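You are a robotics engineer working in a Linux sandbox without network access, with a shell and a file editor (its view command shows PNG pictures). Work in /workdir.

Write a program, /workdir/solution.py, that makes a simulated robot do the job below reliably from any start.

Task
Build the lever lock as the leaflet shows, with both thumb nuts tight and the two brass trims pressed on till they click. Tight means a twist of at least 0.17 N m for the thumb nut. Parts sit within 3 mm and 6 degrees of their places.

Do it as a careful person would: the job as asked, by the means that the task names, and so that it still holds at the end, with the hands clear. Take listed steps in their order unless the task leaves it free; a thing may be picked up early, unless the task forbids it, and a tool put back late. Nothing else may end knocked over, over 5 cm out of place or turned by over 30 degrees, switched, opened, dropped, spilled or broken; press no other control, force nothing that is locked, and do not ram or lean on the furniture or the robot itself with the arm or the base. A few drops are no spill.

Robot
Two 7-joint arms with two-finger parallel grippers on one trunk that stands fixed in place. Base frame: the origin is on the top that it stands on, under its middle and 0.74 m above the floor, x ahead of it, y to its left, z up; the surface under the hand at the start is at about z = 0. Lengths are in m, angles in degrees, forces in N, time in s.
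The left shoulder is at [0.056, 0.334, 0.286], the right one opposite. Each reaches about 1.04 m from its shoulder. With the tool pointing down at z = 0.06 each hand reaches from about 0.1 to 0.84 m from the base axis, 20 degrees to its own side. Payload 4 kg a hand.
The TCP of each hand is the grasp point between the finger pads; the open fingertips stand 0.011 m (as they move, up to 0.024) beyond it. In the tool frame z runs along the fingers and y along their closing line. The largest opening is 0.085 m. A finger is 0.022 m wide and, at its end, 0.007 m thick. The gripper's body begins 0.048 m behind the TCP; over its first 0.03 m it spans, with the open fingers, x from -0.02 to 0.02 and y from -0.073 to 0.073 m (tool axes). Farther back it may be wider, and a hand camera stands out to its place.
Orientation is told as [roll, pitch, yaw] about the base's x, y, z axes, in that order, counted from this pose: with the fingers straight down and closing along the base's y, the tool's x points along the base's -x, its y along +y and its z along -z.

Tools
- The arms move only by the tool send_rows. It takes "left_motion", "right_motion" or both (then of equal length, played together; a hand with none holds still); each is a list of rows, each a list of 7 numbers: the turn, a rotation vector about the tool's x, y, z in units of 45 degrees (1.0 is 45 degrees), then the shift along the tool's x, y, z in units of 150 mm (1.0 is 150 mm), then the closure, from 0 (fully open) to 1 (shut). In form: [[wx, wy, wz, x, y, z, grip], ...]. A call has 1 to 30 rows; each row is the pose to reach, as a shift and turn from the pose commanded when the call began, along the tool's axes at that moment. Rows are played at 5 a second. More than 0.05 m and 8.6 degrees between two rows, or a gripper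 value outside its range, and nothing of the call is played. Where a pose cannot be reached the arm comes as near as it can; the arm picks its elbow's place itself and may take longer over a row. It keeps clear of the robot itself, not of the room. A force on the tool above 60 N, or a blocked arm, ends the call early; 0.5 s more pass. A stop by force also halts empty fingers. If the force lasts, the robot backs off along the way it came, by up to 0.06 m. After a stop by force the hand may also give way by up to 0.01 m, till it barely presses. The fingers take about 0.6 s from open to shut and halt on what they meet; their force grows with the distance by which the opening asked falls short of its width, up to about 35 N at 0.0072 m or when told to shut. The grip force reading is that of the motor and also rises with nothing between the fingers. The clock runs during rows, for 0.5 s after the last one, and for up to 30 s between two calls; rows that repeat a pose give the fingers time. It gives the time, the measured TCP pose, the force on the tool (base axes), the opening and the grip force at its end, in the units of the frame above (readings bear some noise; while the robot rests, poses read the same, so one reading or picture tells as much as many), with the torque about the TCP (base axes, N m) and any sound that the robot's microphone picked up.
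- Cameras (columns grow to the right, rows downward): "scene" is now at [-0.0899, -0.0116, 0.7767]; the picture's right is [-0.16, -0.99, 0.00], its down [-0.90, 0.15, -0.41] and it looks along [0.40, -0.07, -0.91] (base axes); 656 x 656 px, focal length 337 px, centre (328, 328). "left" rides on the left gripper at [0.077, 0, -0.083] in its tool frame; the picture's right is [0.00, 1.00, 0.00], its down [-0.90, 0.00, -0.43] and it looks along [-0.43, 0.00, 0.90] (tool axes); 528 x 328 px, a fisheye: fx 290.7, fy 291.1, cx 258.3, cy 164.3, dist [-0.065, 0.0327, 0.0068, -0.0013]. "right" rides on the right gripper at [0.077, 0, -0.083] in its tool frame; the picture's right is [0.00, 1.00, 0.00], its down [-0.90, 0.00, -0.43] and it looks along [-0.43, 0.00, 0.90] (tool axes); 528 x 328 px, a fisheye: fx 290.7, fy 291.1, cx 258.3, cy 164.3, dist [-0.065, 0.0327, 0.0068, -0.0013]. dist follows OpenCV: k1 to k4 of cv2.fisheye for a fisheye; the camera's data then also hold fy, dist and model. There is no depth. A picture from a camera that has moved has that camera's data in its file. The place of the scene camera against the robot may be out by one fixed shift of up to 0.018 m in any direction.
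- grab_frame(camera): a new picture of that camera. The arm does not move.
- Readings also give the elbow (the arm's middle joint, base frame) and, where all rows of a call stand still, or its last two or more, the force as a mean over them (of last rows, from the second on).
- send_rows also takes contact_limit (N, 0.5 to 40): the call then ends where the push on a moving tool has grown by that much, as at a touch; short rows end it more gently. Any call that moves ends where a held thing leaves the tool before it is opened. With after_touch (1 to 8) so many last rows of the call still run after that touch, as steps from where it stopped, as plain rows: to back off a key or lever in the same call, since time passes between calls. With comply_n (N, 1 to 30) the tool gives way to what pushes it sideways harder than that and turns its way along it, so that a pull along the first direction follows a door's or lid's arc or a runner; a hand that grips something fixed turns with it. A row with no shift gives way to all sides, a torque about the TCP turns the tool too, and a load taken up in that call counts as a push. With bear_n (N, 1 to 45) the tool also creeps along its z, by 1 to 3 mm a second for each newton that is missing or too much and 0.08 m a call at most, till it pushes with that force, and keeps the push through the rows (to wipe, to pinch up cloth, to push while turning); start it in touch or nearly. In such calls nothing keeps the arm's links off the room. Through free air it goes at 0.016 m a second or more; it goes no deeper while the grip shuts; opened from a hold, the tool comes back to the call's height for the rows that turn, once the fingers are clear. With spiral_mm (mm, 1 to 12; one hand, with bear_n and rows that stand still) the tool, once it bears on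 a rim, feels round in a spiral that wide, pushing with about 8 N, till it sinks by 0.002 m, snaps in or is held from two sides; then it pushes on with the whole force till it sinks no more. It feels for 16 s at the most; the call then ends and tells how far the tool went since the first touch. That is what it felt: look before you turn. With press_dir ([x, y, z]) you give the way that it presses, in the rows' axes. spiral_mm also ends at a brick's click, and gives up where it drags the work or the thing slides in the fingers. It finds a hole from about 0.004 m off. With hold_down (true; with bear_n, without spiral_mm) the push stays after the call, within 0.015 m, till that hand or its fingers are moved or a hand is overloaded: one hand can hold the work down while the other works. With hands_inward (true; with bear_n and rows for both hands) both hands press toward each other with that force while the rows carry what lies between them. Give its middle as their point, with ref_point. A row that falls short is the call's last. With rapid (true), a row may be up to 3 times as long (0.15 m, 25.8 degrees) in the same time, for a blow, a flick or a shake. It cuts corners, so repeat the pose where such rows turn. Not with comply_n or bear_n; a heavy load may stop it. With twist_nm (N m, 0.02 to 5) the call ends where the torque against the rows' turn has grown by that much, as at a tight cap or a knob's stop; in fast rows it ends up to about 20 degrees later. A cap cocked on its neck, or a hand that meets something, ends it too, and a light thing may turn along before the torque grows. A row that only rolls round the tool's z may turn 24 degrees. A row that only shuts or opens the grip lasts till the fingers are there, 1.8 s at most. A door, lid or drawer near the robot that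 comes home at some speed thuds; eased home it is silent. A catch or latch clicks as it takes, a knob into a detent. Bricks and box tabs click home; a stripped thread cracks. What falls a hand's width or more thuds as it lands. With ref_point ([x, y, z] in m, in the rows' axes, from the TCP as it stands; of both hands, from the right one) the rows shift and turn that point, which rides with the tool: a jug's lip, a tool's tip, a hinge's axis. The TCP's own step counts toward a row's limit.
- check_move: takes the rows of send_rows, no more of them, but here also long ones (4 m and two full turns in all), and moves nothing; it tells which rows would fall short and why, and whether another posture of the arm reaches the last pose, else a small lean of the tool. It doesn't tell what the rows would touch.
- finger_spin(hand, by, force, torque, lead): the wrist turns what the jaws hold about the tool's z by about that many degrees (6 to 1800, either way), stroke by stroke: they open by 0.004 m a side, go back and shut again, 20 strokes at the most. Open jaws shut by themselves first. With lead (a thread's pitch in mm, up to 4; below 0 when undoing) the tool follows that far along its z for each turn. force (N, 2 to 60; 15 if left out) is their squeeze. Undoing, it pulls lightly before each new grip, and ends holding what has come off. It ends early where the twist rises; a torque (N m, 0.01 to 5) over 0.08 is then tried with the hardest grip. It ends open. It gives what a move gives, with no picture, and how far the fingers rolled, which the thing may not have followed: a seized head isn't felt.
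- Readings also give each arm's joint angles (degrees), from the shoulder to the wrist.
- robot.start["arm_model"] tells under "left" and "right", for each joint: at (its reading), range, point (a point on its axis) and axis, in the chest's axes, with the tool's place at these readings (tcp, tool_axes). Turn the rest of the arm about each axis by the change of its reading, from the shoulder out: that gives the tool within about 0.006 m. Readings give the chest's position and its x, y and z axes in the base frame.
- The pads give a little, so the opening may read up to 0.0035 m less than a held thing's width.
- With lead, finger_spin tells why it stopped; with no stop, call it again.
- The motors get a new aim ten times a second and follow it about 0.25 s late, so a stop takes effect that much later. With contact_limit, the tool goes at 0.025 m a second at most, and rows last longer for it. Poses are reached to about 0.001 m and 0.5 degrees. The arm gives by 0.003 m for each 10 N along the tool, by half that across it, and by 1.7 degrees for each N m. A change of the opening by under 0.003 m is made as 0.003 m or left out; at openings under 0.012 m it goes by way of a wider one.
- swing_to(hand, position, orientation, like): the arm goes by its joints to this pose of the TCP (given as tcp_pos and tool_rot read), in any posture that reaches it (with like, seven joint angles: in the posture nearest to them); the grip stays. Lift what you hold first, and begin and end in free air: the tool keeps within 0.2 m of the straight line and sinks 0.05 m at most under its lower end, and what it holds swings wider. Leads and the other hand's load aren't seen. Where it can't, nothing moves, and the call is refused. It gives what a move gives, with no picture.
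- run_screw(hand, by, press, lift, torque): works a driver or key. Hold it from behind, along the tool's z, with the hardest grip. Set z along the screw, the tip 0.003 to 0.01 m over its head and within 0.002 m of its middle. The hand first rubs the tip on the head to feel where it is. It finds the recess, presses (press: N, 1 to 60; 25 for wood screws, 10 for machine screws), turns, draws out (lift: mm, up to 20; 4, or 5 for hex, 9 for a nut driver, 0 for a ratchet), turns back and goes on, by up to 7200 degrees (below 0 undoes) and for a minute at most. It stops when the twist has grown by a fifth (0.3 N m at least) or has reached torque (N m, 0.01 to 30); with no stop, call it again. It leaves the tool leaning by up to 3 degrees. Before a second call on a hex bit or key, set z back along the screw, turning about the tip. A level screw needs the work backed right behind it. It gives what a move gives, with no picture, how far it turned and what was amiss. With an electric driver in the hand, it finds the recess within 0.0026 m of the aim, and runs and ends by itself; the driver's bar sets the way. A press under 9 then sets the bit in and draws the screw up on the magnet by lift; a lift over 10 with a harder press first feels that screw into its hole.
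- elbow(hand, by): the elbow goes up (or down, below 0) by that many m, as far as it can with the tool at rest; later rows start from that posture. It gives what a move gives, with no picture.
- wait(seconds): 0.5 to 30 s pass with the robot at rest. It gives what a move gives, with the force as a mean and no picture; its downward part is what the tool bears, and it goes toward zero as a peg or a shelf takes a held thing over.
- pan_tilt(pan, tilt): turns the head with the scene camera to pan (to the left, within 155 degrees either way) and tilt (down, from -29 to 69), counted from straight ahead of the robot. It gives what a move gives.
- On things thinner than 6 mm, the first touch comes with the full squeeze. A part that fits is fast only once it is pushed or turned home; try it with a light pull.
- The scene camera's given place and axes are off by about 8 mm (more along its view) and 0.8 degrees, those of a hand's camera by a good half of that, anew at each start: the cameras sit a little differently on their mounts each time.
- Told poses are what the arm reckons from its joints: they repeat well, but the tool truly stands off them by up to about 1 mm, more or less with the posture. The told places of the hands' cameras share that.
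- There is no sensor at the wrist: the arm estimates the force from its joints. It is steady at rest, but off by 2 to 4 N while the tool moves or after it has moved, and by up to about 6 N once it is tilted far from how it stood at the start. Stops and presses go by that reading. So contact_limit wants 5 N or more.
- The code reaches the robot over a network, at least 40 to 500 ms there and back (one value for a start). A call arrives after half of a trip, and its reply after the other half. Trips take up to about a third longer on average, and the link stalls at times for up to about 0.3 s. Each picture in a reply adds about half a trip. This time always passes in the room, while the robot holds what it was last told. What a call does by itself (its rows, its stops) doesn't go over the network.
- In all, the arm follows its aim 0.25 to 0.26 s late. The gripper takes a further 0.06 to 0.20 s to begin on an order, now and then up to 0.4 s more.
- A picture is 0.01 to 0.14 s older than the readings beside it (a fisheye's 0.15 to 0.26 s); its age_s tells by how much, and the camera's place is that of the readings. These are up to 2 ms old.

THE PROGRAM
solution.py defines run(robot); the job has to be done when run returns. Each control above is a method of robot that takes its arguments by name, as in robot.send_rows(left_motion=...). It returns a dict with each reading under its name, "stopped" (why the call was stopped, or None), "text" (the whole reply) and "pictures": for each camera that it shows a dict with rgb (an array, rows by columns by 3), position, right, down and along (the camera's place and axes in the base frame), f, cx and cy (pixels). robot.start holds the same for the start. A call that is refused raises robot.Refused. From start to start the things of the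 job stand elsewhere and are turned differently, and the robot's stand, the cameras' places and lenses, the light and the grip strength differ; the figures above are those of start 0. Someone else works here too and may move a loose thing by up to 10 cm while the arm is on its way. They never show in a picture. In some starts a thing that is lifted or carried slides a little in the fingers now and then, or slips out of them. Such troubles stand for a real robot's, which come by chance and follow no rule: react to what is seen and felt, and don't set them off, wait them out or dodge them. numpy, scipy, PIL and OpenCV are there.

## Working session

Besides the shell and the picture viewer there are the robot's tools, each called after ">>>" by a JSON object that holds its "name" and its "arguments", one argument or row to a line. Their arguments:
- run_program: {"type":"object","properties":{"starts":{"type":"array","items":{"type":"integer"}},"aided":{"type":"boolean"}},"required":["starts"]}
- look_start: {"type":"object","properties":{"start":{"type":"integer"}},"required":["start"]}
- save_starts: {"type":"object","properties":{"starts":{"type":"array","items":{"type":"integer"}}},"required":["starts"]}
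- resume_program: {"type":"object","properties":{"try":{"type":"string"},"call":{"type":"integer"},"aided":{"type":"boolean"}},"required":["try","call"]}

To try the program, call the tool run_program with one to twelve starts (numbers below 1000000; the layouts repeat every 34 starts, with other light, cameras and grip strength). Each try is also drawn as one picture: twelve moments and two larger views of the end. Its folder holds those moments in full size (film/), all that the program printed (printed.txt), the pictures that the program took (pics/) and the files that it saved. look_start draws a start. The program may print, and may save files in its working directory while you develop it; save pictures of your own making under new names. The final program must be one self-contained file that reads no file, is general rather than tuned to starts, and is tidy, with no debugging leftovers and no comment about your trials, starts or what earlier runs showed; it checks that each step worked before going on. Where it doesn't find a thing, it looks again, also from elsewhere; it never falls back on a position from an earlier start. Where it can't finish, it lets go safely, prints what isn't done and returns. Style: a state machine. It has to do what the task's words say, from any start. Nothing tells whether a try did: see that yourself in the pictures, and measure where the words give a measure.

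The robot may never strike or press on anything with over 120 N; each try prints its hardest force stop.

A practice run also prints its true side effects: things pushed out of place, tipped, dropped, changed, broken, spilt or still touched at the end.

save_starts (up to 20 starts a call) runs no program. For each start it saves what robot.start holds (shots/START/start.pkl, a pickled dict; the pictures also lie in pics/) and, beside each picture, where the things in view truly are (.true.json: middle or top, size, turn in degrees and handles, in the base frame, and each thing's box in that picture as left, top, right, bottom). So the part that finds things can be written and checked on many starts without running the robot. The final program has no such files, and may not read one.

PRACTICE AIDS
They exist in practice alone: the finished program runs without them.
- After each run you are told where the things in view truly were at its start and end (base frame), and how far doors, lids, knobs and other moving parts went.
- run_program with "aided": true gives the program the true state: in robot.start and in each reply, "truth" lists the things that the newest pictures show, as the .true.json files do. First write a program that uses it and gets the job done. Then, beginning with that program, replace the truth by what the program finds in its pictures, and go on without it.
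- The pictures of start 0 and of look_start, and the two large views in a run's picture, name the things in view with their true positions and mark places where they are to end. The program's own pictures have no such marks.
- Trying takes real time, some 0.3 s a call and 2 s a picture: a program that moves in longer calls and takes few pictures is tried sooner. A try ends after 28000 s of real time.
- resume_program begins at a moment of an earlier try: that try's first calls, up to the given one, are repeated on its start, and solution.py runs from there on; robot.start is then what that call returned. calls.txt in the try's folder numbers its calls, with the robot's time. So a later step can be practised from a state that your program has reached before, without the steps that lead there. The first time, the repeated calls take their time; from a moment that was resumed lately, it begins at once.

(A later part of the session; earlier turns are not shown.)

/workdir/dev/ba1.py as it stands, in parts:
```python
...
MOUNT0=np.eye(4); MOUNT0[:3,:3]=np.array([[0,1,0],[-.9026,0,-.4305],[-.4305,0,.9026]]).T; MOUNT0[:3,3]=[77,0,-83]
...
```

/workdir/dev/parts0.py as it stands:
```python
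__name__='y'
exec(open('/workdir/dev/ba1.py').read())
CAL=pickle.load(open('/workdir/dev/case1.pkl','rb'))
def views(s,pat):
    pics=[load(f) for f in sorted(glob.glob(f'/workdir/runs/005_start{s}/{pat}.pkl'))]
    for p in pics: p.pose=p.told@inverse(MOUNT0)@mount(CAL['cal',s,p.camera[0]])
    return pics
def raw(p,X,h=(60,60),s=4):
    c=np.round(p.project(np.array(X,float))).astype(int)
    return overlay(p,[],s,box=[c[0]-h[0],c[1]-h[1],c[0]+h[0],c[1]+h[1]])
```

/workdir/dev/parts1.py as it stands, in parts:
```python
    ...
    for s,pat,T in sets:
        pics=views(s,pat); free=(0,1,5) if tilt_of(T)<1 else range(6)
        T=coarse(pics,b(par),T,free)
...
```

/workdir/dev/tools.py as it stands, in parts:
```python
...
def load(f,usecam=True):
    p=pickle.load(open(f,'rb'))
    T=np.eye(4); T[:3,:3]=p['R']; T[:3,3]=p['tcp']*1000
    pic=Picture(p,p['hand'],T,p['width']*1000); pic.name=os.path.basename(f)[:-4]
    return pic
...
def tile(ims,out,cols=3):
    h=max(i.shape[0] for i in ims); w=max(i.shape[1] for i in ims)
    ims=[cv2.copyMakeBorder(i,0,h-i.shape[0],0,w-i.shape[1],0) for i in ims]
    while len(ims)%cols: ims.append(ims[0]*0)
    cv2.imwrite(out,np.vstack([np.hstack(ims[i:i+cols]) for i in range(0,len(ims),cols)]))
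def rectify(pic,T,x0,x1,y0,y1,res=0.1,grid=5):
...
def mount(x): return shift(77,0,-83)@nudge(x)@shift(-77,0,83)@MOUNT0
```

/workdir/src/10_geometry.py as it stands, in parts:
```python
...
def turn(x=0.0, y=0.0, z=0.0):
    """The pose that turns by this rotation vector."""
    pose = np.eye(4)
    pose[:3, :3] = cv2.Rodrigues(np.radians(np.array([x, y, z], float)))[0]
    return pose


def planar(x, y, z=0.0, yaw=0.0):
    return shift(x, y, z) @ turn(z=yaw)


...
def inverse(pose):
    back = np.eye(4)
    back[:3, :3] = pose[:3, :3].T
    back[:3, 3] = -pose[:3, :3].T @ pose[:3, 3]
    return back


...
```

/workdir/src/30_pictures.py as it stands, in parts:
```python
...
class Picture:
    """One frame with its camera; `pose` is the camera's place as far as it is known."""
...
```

View /workdir/v/a.png

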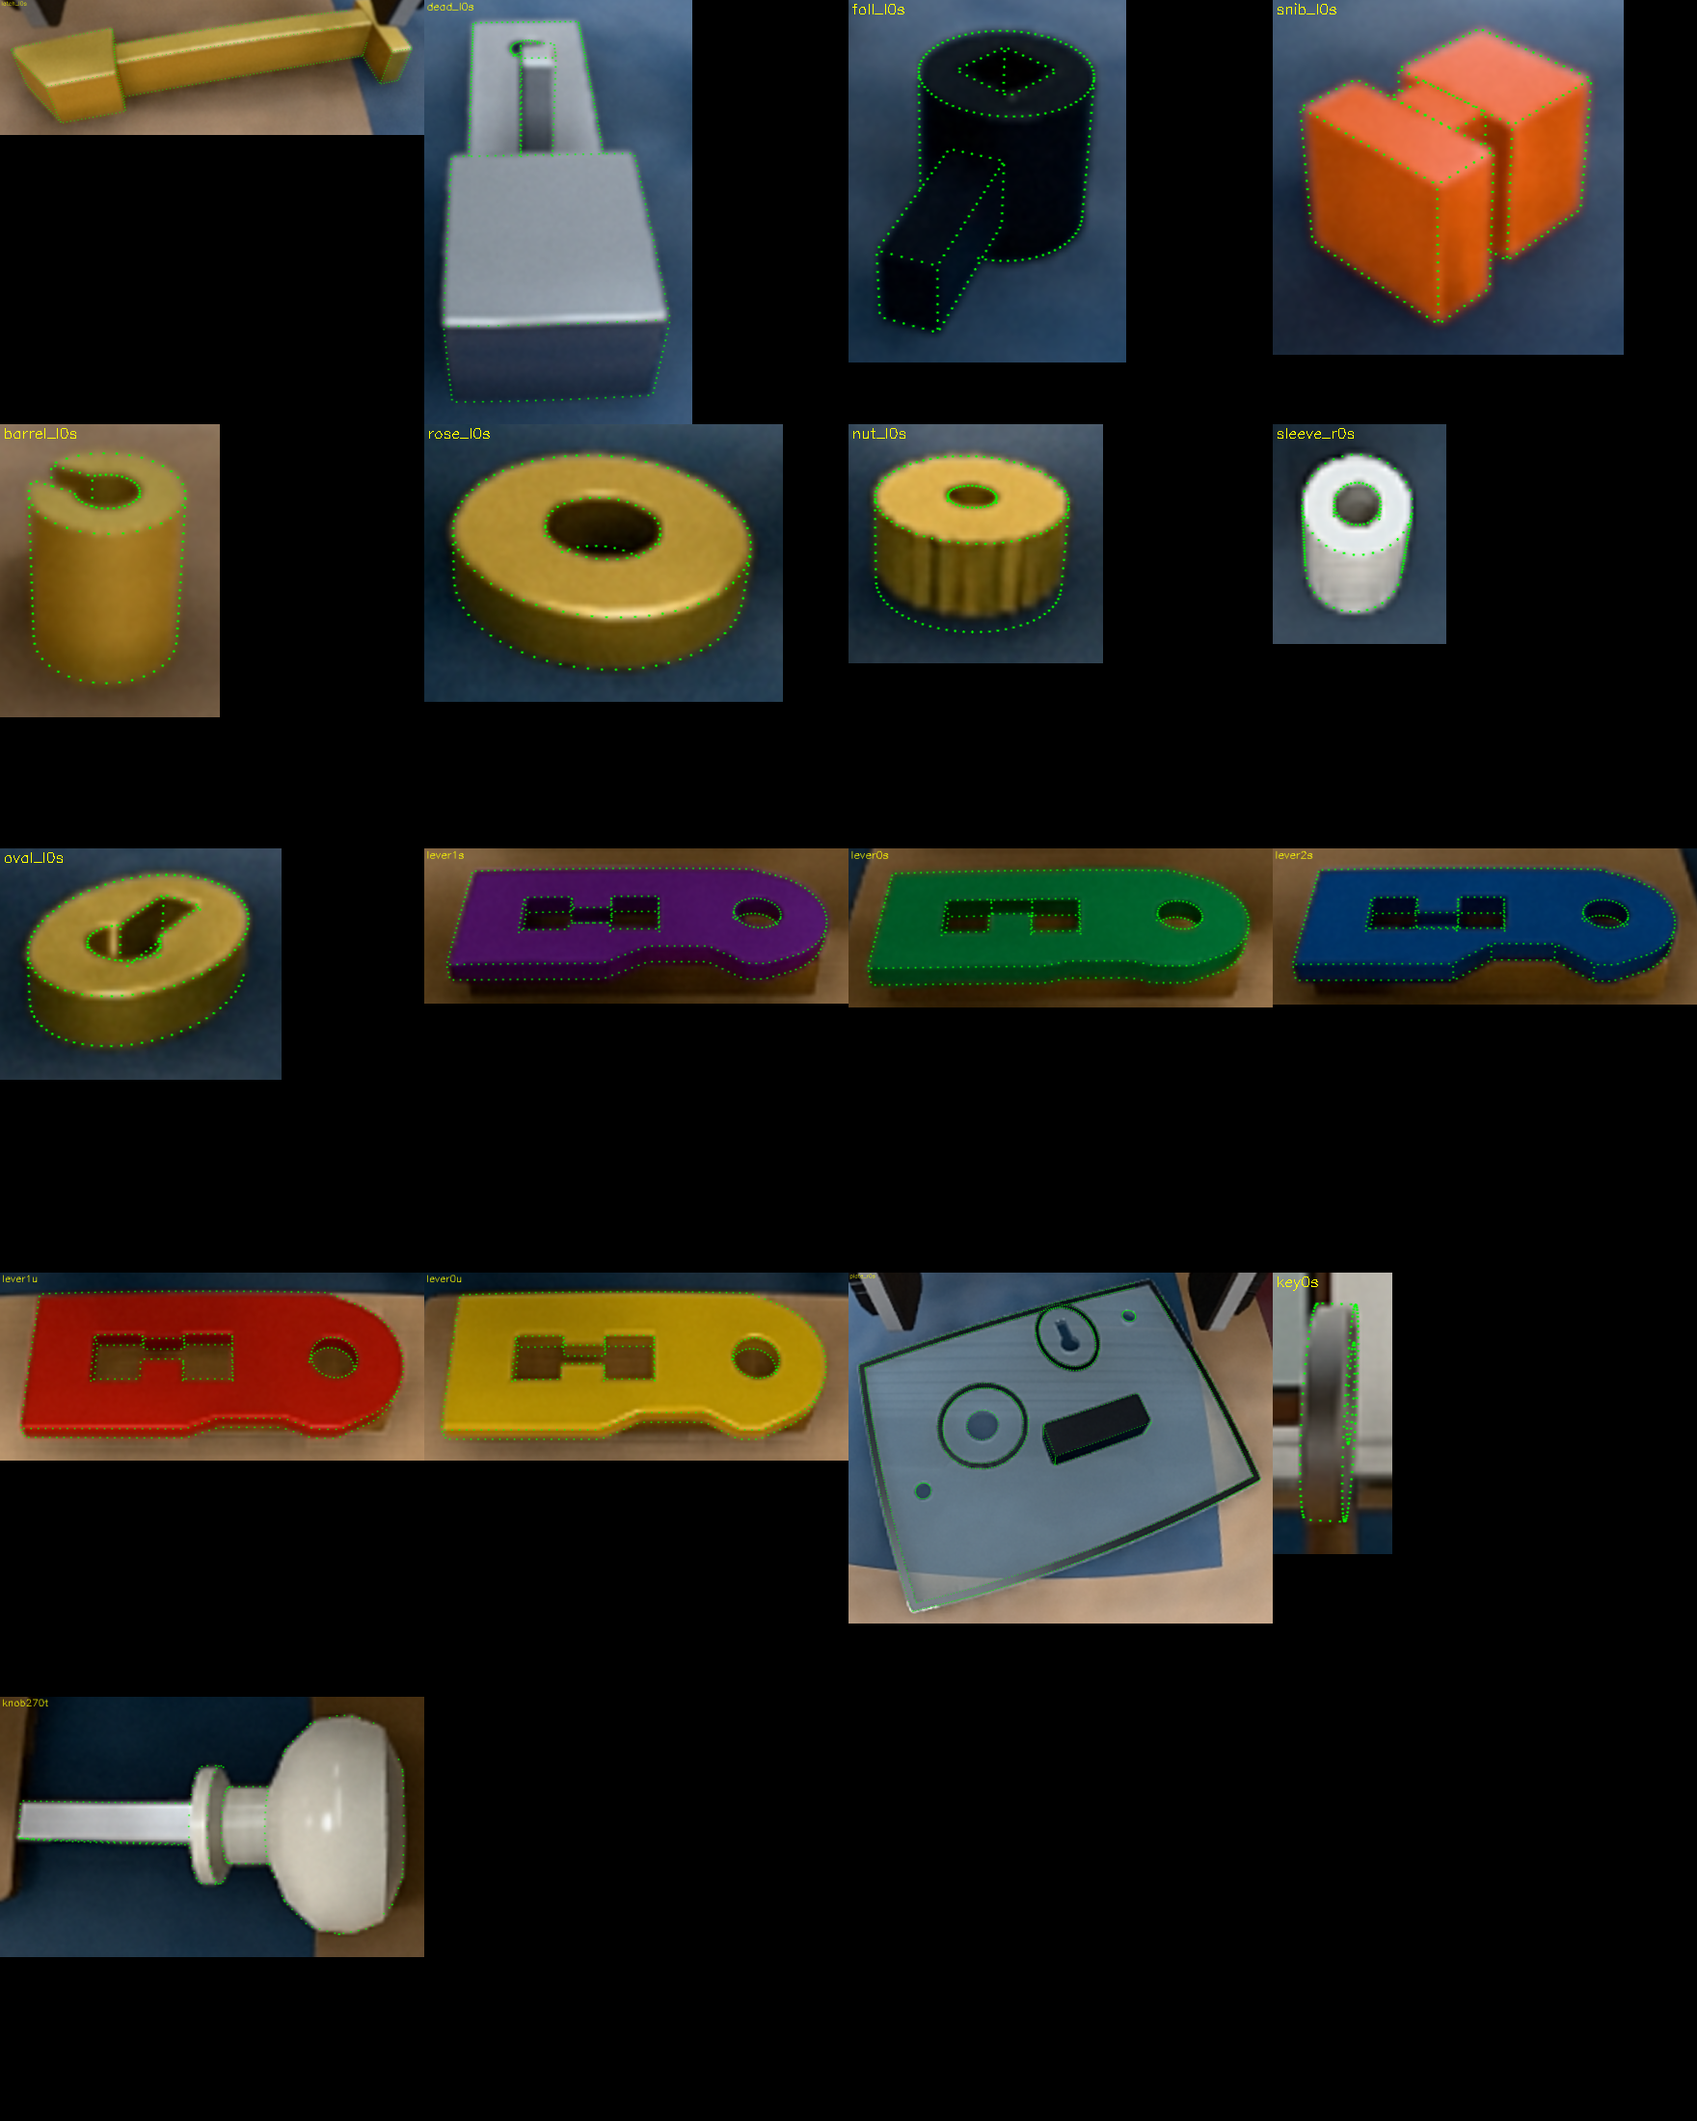

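```bash
cd /workdir; sed -e 's/free=(0,1,5) if/free=(0,1,2,5) if/' -e "s/^M\['nut'\]=.*/M['nut']=(ring,dict(R=12,r=3,h=9),[],[(0,'nut_l*',planar(450.7,88.8,3))])/" dev/parts1.py > /tmp/p.py; python3 /tmp/p.py latch dead foll snib barrel rose nut sleeve oval | cut -c1-170
cat > /tmp/a.py <<'EOF'
exec(open('/workdir/dev/parts0.py').read())
V=lambda s,n:views(s,n)[0]
ims=[rectify(V(0,'key90s'),planar(452,-298.3,0,-94.2)@turn(z=90)@turn(x=90),-30,30,10,85,0.15),rectify(V(0,'key90a'),planar(452,-298.3,30,-94.2),-30,80,-90,40,0.25,10),rectify(V(0,'knob270t'),planar(474.67,-375.18,3.24,-2.3)@turn(y=-14),-5,72,-22,22,0.12)]
p=pickle.load(open('shots/0/start.pkl','rb'))['pictures']['right']; q=Picture(p,'right'); q.pose=q.told@inverse(MOUNT0)@mount(CAL['cal',0,'r'])
ims+=[rectify(q,planar(293.5,-110.5,7,-90),-160,300,70,240,0.5,10)]
tile(ims,'v/a.png',2)
EOF
python3 /tmp/a.py
```

```text
latch rms 0.221 meanw 0.45 x0=-63.36 x1=-51.29 x2=-30.37 x3=53.77 w=9.95 s=3.99 h=17.37 h2=15.29 h3=15.22 y0=-17.70 y1=9.80
    [237.3  137.52  -0.37] 92.2
latch rms 0.250 meanw 0.34 x0=-64.22 x1=-50.97 x2=-30.12 x3=53.85 w=9.93 s=4.01 h=16.83 h2=14.95 h3=15.19 y0=-17.85 y1=9.99
    [377.62 277.47   0.18] -77.3
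dead rms 0.237 meanw 0.39 x0=-86.94 x1=-54.06 x2=12.18 w=13.92 s=12.09 h=17.03 t=3.24 r=3.82 a=-37.86 b=-33.15 c=2.80 h2=23.55
    [295.96  70.48  -0.21] 1.8
foll rms 0.221 meanw 0.34 R=10.73 h=21.15 s=4.36 a=113.83? l=31.05 w=3.44 z0=5.77 z1=15.12
    [380.83 140.47  -0.  ] 44.3
snib rms 0.224 meanw 0.40 x0=-16.86 x1=11.15 n=2.59 w=9.00 s=5.08 v=10.92 h=19.79 h2=19.64
    [438.58  79.05  -0.36] 135.7
barrel rms 0.237 meanw 0.38 R=9.05 r=3.80 w=2.12 h=21.52
    [579.47 148.36  -0.09] 150.4
rose rms 0.262 meanw 0.34 R=16.80 r=6.53 h=6.90
    [223.62  27.5   -0.14] 3.5
nut rms 0.243 meanw 0.41 R=11.98 r=3.02 h=9.91
    [450.73  88.8    2.3 ] 2.0
sleeve rms 0.221 meanw 0.46 R=7.64 r=3.22 h=24.11?
    [ 217.31 -212.84   -0.23] 1.1
oval rms 0.239 meanw 0.42 a=12.04 b=17.07 c=-4.07 h=7.08 r=4.45 w=2.76 l=13.88
    [420.68 151.18  -0.27] 54.5
```

View /workdir/v/a.png

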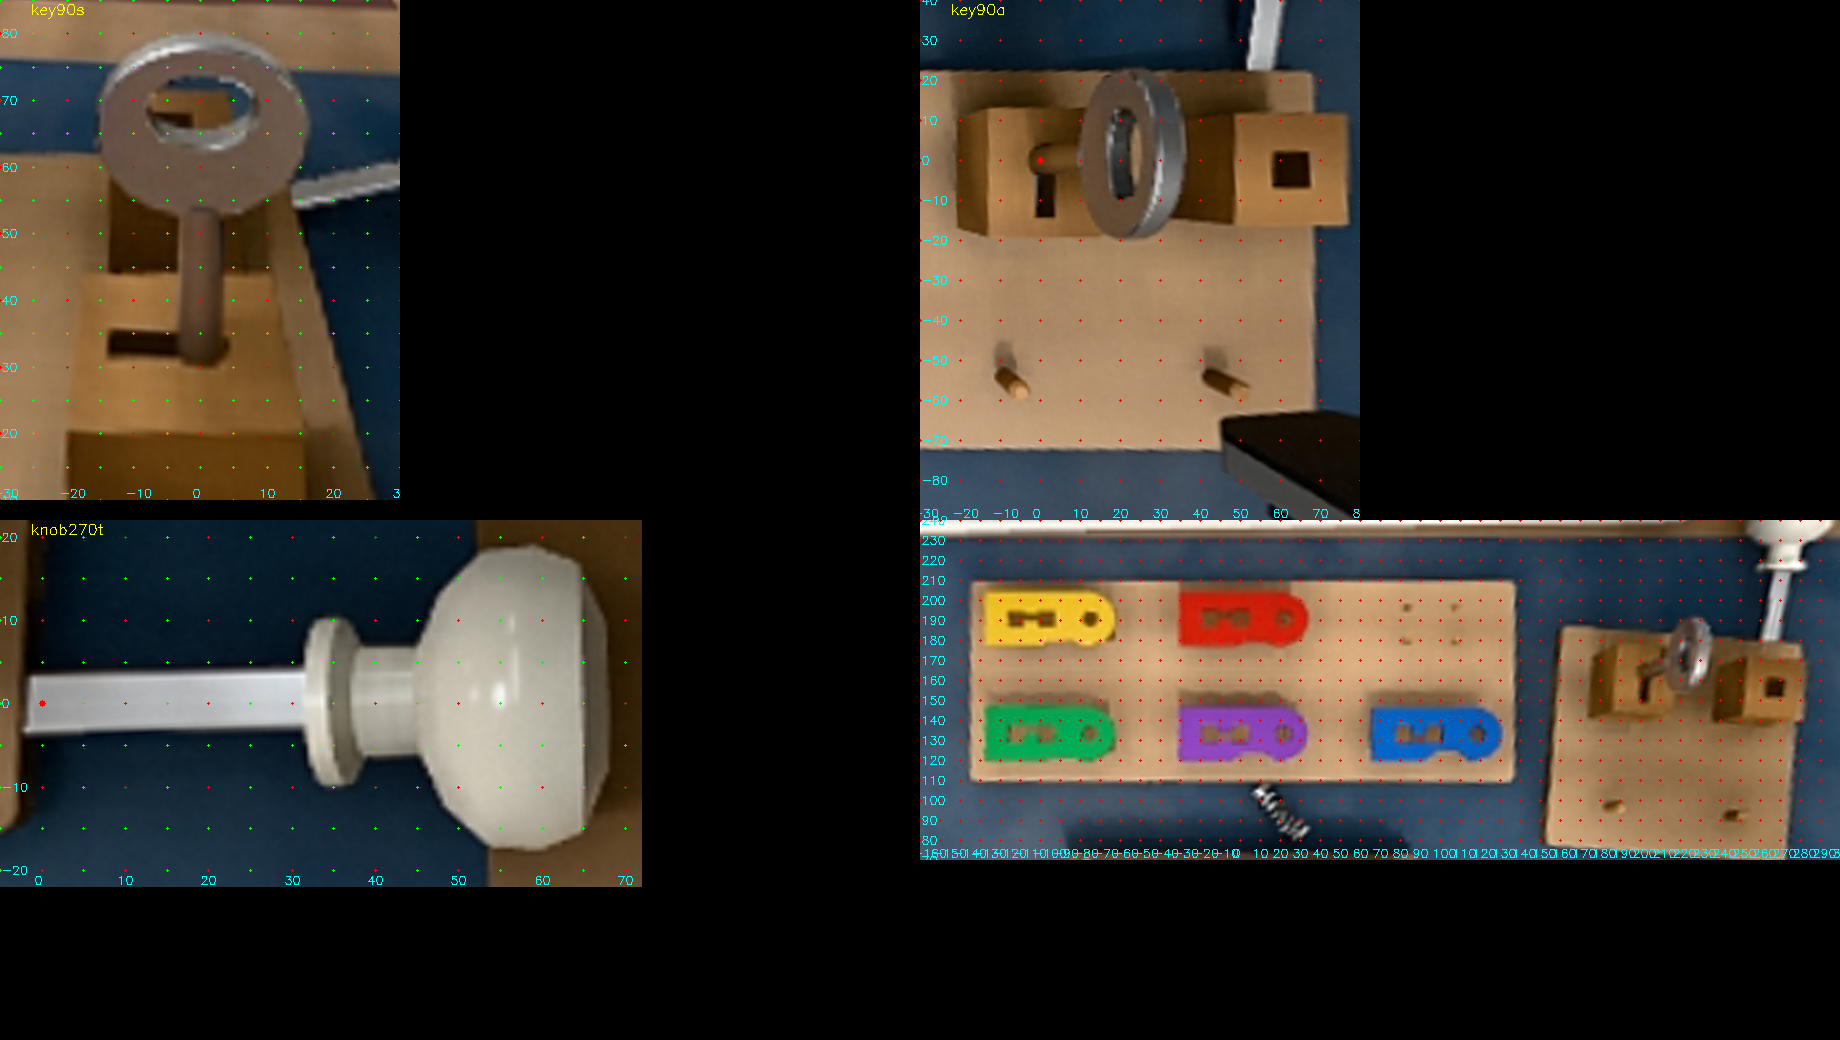

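```bash
cd /workdir && ls && ls src dev runs && wc -l src/* dev/*.py
```

```text
dev
mont.py
pics
runs
shots
show.py
solution.py
src
start0
v
dev:
ba0.py
ba1.py
ba2.py
base0.py
cam.py
case0.pkl
case1.pkl
fing.py
parts0.py
parts1.py
tools.py

runs:
002_start1
004_start0
005_start0
005_start1

src:
10_geometry.py
30_pictures.py
  188 src/10_geometry.py
   80 src/30_pictures.py
   34 dev/ba0.py
   79 dev/ba1.py
   51 dev/ba2.py
   40 dev/base0.py
   23 dev/cam.py
   38 dev/fing.py
   10 dev/parts0.py
   62 dev/parts1.py
   47 dev/tools.py
  652 total
```

```bash
cd /workdir && cat src/10_geometry.py src/30_pictures.py
```

```text
import cv2
import numpy as np
from scipy.spatial.transform import Rotation

# ----------------------------------------------------------------------------------------------
# Poses (4 x 4 matrices; lengths in mm, angles in degrees)
# ----------------------------------------------------------------------------------------------

UP = np.array([0.0, 0.0, 1.0])


def shift(x=0.0, y=0.0, z=0.0):
    pose = np.eye(4)
    pose[:3, 3] = x, y, z
    return pose


def turn(x=0.0, y=0.0, z=0.0):
    """The pose that turns by this rotation vector."""
    pose = np.eye(4)
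    pose[:3, :3] = cv2.Rodrigues(np.radians(np.array([x, y, z], float)))[0]
    return pose


def planar(x, y, z=0.0, yaw=0.0):
    return shift(x, y, z) @ turn(z=yaw)


def nudge(step):
    """The pose of six numbers: a shift, then a rotation vector."""
    return shift(*step[:3]) @ turn(*step[3:])


def inverse(pose):
    back = np.eye(4)
    back[:3, :3] = pose[:3, :3].T
    back[:3, 3] = -pose[:3, :3].T @ pose[:3, 3]
    return back


def apply(pose, points):
    return np.asarray(points, float) @ pose[:3, :3].T + pose[:3, 3]


def rotation_vector(pose):
    return Rotation.from_matrix(pose[:3, :3]).as_rotvec(degrees=True)


def yaw_of(pose):
    return float(np.degrees(np.arctan2(pose[1, 0] - pose[0, 1], pose[0, 0] + pose[1, 1])))


def tilt_of(pose):
    return float(np.degrees(np.arccos(np.clip(pose[2, 2], -1, 1))))


def wrap(angle, period=360.0):
    return (angle + period / 2) % period - period / 2


def length(vectors):
    return np.linalg.norm(vectors, axis=-1)


def unit(vectors):
    return vectors / (length(vectors)[..., None] + 1e-12)


# ----------------------------------------------------------------------------------------------
# Solids: their edges for fitting to pictures, their volume for hiding and for collisions
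# ----------------------------------------------------------------------------------------------

def arc(x, y, radius, start=0.0, end=360.0, radius_y=None):
    whole = end - start == 360
    count = max(3, int(abs(end - start) / 10) + (0 if whole else 1))
    angles = np.radians(np.linspace(start, end, count, endpoint=not whole))
    return np.c_[x + radius * np.cos(angles), y + (radius_y or radius) * np.sin(angles)]


def rectangle(x0, x1, y0, y1):
    return np.array([[x0, y0], [x1, y0], [x1, y1], [x0, y1]], float)


def rounded(x0, x1, y0, y1, radius):
    return np.r_[arc(x1 - radius, y1 - radius, radius, 0, 90), arc(x0 + radius, y1 - radius, radius, 90, 180),
                 arc(x0 + radius, y0 + radius, radius, 180, 270), arc(x1 - radius, y0 + radius, radius, 270, 360)]


def prism(outline, z0, z1, hole=False):
    """A solid is a stack of anticlockwise outlines, and whether it is cut away."""
    outline = np.asarray(outline, float)
    return [np.c_[outline, np.full(len(outline), z)] for z in (z0, z1)], hole


def block(x0, x1, y0, y1, z0, z1, hole=False):
    return prism(rectangle(x0, x1, y0, y1), z0, z1, hole)


def lathe(x, y, profile, hole=False):
    return [np.c_[arc(x, y, radius), np.full(36, z)] for radius, z in profile], hole


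def disc(x, y, radius, z0, z1, hole=False):
    return lathe(x, y, [(radius, z0), (radius, z1)], hole)


class Shape:
    CELL = 0.5

    def __init__(self, *solids, spacing=1.2, pose=np.eye(4)):
        """The solids are drawn in axes of their own, which `pose` puts into the shape's."""
        self.solids, self.drawn = solids, inverse(pose)
        parts = [self._edges(rings, hole, spacing) for rings, hole in solids]
        points, tangents, faces = (np.concatenate(a) for a in zip(*parts))
        self.low, self.high = points.min(0), points.max(0)
        self.points, self.tangents, self.faces = apply(pose, points), tangents @ pose[:3, :3].T, faces @ pose[:3, :3].T
        self.crease = np.sum(faces[:, 0] * faces[:, 1], 1) < 0.8
        self._grid = None

    @staticmethod
    def _edges(rings, hole, spacing):
        """Points along all edges, with the edge's direction and its two faces' normals."""
        rings = np.array(rings)
        ahead = np.roll(rings, -1, 1)
        sides = unit(np.cross(ahead[1:] - rings[:-1], rings[1:] - ahead[:-1]))
        sides *= -1 if hole else 1
        caps = np.broadcast_to(UP, (1, *rings.shape[1:]))
        bands = np.concatenate([-caps, sides, caps])
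        start = np.concatenate([rings, rings[:-1]]).reshape(-1, 3)
        end = np.concatenate([ahead, rings[1:]]).reshape(-1, 3)
        faces = np.stack([np.concatenate([bands[:-1], sides]).reshape(-1, 3),
                          np.concatenate([bands[1:], np.roll(sides, 1, 1)]).reshape(-1, 3)], 1)
        counts = np.maximum(1, np.round(length(end - start) / spacing + 0.013)).astype(int)
        edge = np.repeat(np.arange(len(counts)), counts)
        share = (np.arange(len(edge)) - (np.cumsum(counts) - counts)[edge] + 0.5) / counts[edge]
        return start[edge] + (end - start)[edge] * share[:, None], unit(end - start)[edge], faces[edge]

    @property
    def grid(self):
        """Occupied cells, indexed z, y, x, with a free border."""
        if self._grid is None:
            size = np.ceil((self.high - self.low) / self.CELL).astype(int) + 5
            grid = np.zeros(size[::-1], np.uint8)
            for rings, hole in self.solids:
                heights = [ring[0, 2] for ring in rings]
                for layer in range(size[2]):
                    z = self.low[2] + (layer - 2) * self.CELL
                    if heights[0] <= z <= heights[-1]:
                        at = np.interp(z, heights, np.arange(len(rings)))
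                        k = min(int(at), len(rings) - 2)
                        ring = rings[k] + (rings[k + 1] - rings[k]) * (at - k)
                        cells = ((ring[:, :2] - self.low[:2]) / self.CELL + 2) * 16
                        cv2.fillPoly(grid[layer], [np.round(cells).astype(np.int32)], int(not hole), shift=4)
            cross = cv2.getStructuringElement(cv2.MORPH_CROSS, (3, 3))
            self._grid = np.array([cv2.erode(layer, cross) for layer in grid], bool)
        return self._grid

    def contains(self, points):
        return self._contains(apply(self.drawn, points))

    def _contains(self, points):
        grid = self.grid
        cells = ((points - self.low) / self.CELL + 2.5).astype(int)
        cells = np.clip(cells, 0, np.array(grid.shape[::-1]) - 1)
        return grid[cells[..., 2], cells[..., 1], cells[..., 0]]

    def hides(self, points, eye):
        """Which points (own axes) this shape hides from the eye."""
        points, eye = apply(self.drawn, points), apply(self.drawn, eye)
        way = unit(eye - points)
        with np.errstate(divide="ignore", invalid="ignore"):
            a, b = (self.low - points) / way, (self.high - points) / way
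        near = np.maximum(np.nanmax(np.minimum(a, b), 1), 0.9)
        far = np.minimum(np.nanmin(np.maximum(a, b), 1), length(eye - points))
        hidden = np.zeros(len(points), bool)
        hit = np.flatnonzero(near < far)
        if len(hit):
            steps = near[hit, None] + (far - near)[hit, None] * np.linspace(0, 1, 32) ** 1.5
            hidden[hit] = self._contains(points[hit, None] + way[hit, None] * steps[..., None]).any(1)
        return hidden

    def visible(self, eye):
        """Indices of the edge points that show from the eye, and which of them are outlines."""
        facing = np.einsum("nkj,nj->nk", self.faces, eye - self.points) > 0
        outline = facing[:, 0] != facing[:, 1]
        index = np.flatnonzero(outline | (self.crease & facing[:, 0]))
        index = index[~self.hides(self.points[index], eye)]
        return index, outline[index]


# ----------------------------------------------------------------------------------------------
# Pictures, and fitting shapes to their edges
# ----------------------------------------------------------------------------------------------

class Picture:
    """One frame with its camera; `pose` is the camera's place as far as it is known."""

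    def __init__(self, data, camera, tool=None, opening=85.0):
        self.camera, self.tool, self.opening = camera, tool, opening
        self.rgb = np.asarray(data["rgb"])
        self.image = self.rgb.astype(np.float32)
        self.focal = np.array([data["f"], data.get("fy", data["f"])], float)
        self.centre = np.array([data["cx"], data["cy"]], float)
        self.fisheye = np.array(data["dist"], float) if data.get("model") == "fisheye" else None
        axes = np.array([data["right"], data["down"], data["along"]], float).T
        self.told = shift(*np.array(data["position"], float) * 1000)
        self.told[:3, :3] = Rotation.from_matrix(axes).as_matrix()
        self.pose = self.told.copy()

    @property
    def eye(self):
        return self.pose[:3, 3]

    def _bend(self, angle):
        k, square = self.fisheye, angle * angle
        return 1 + square * (k[0] + square * (k[1] + square * (k[2] + square * k[3])))

    def pixels(self, local):
        """Pixels of points given in the camera's axes."""
        if self.fisheye is None:
            return local[..., :2] / np.maximum(local[..., 2:], 1e-3) * self.focal + self.centre
        off = length(local[..., :2]) + 1e-9
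        angle = np.minimum(np.arctan2(off, local[..., 2]), 1.5)
        return local[..., :2] * (angle * self._bend(angle) / off)[..., None] * self.focal + self.centre

    def project(self, points):
        return self.pixels(apply(inverse(self.pose), points))

    def inside(self, pixels, border=2):
        size = np.array(self.rgb.shape[1::-1])
        return np.all((pixels >= border) & (pixels <= size - 1 - border), -1)

    def sample(self, pixels):
        flat = pixels.reshape(-1, pixels.shape[-2], 2).astype(np.float32)
        colours = cv2.remap(self.image, flat, None, cv2.INTER_LINEAR, borderMode=cv2.BORDER_REPLICATE)
        return colours.reshape(*pixels.shape[:-1], 3)

    def visible(self, shape, pose, others=()):
        """Indices of the shape's edge points in plain sight, and which of them are outlines."""
        index, outline = shape.visible(apply(inverse(pose), self.eye))
        points = apply(pose, shape.points[index])
        shown = self.inside(self.project(points), 3)
        for other, place in others:
            back = inverse(place)
            shown[shown] = ~other.hides(apply(back, points[shown]), apply(back, self.eye))
        return index[shown], outline[shown]

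    def normals(self, points, tangents):
        pixels = self.project(points)
        along = unit(self.project(points + 0.1 * tangents) - pixels)
        return pixels, np.c_[along[:, 1], -along[:, 0]]

    def edges_near(self, pixels, normals, reach):
        """For each pixel, the signed distance to the likeliest edge across it, and its strength."""
        half = int(2 * (2 * reach + 1.5))
        steps = np.arange(-half, half + 1) / 2
        line = pixels[:, None] + normals[:, None] * steps[:, None]
        side = np.c_[-normals[:, 1], normals[:, 0]][:, None]
        colours = (self.sample(line) + self.sample(line + side) + self.sample(line - side)) / 3
        slope = colours[:, 2:] - colours[:, :-2] + 0.5 * np.pad(colours[:, 4:] - colours[:, :-4], ((0, 0), (1, 1), (0, 0)))
        strength = length(slope) / 2 * np.sqrt(128 / (colours[:, 1:-1].max(2) + 30))
        before, here, after = strength[:, :-2], strength[:, 1:-1], strength[:, 2:]
        steps = steps[2:-2]
        worth = np.where((here >= before) & (here > after), here, 0) * np.exp(-0.5 * (steps / reach) ** 2)
        pick = np.arange(len(pixels)), worth.argmax(1)
        a, b, c = before[pick], here[pick], after[pick]
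        offset = steps[pick[1]] + 0.25 * (a - c) / np.minimum(a - 2 * b + c, -1e-6)
        return offset, np.where(worth[pick] > 0, b, 0)
```

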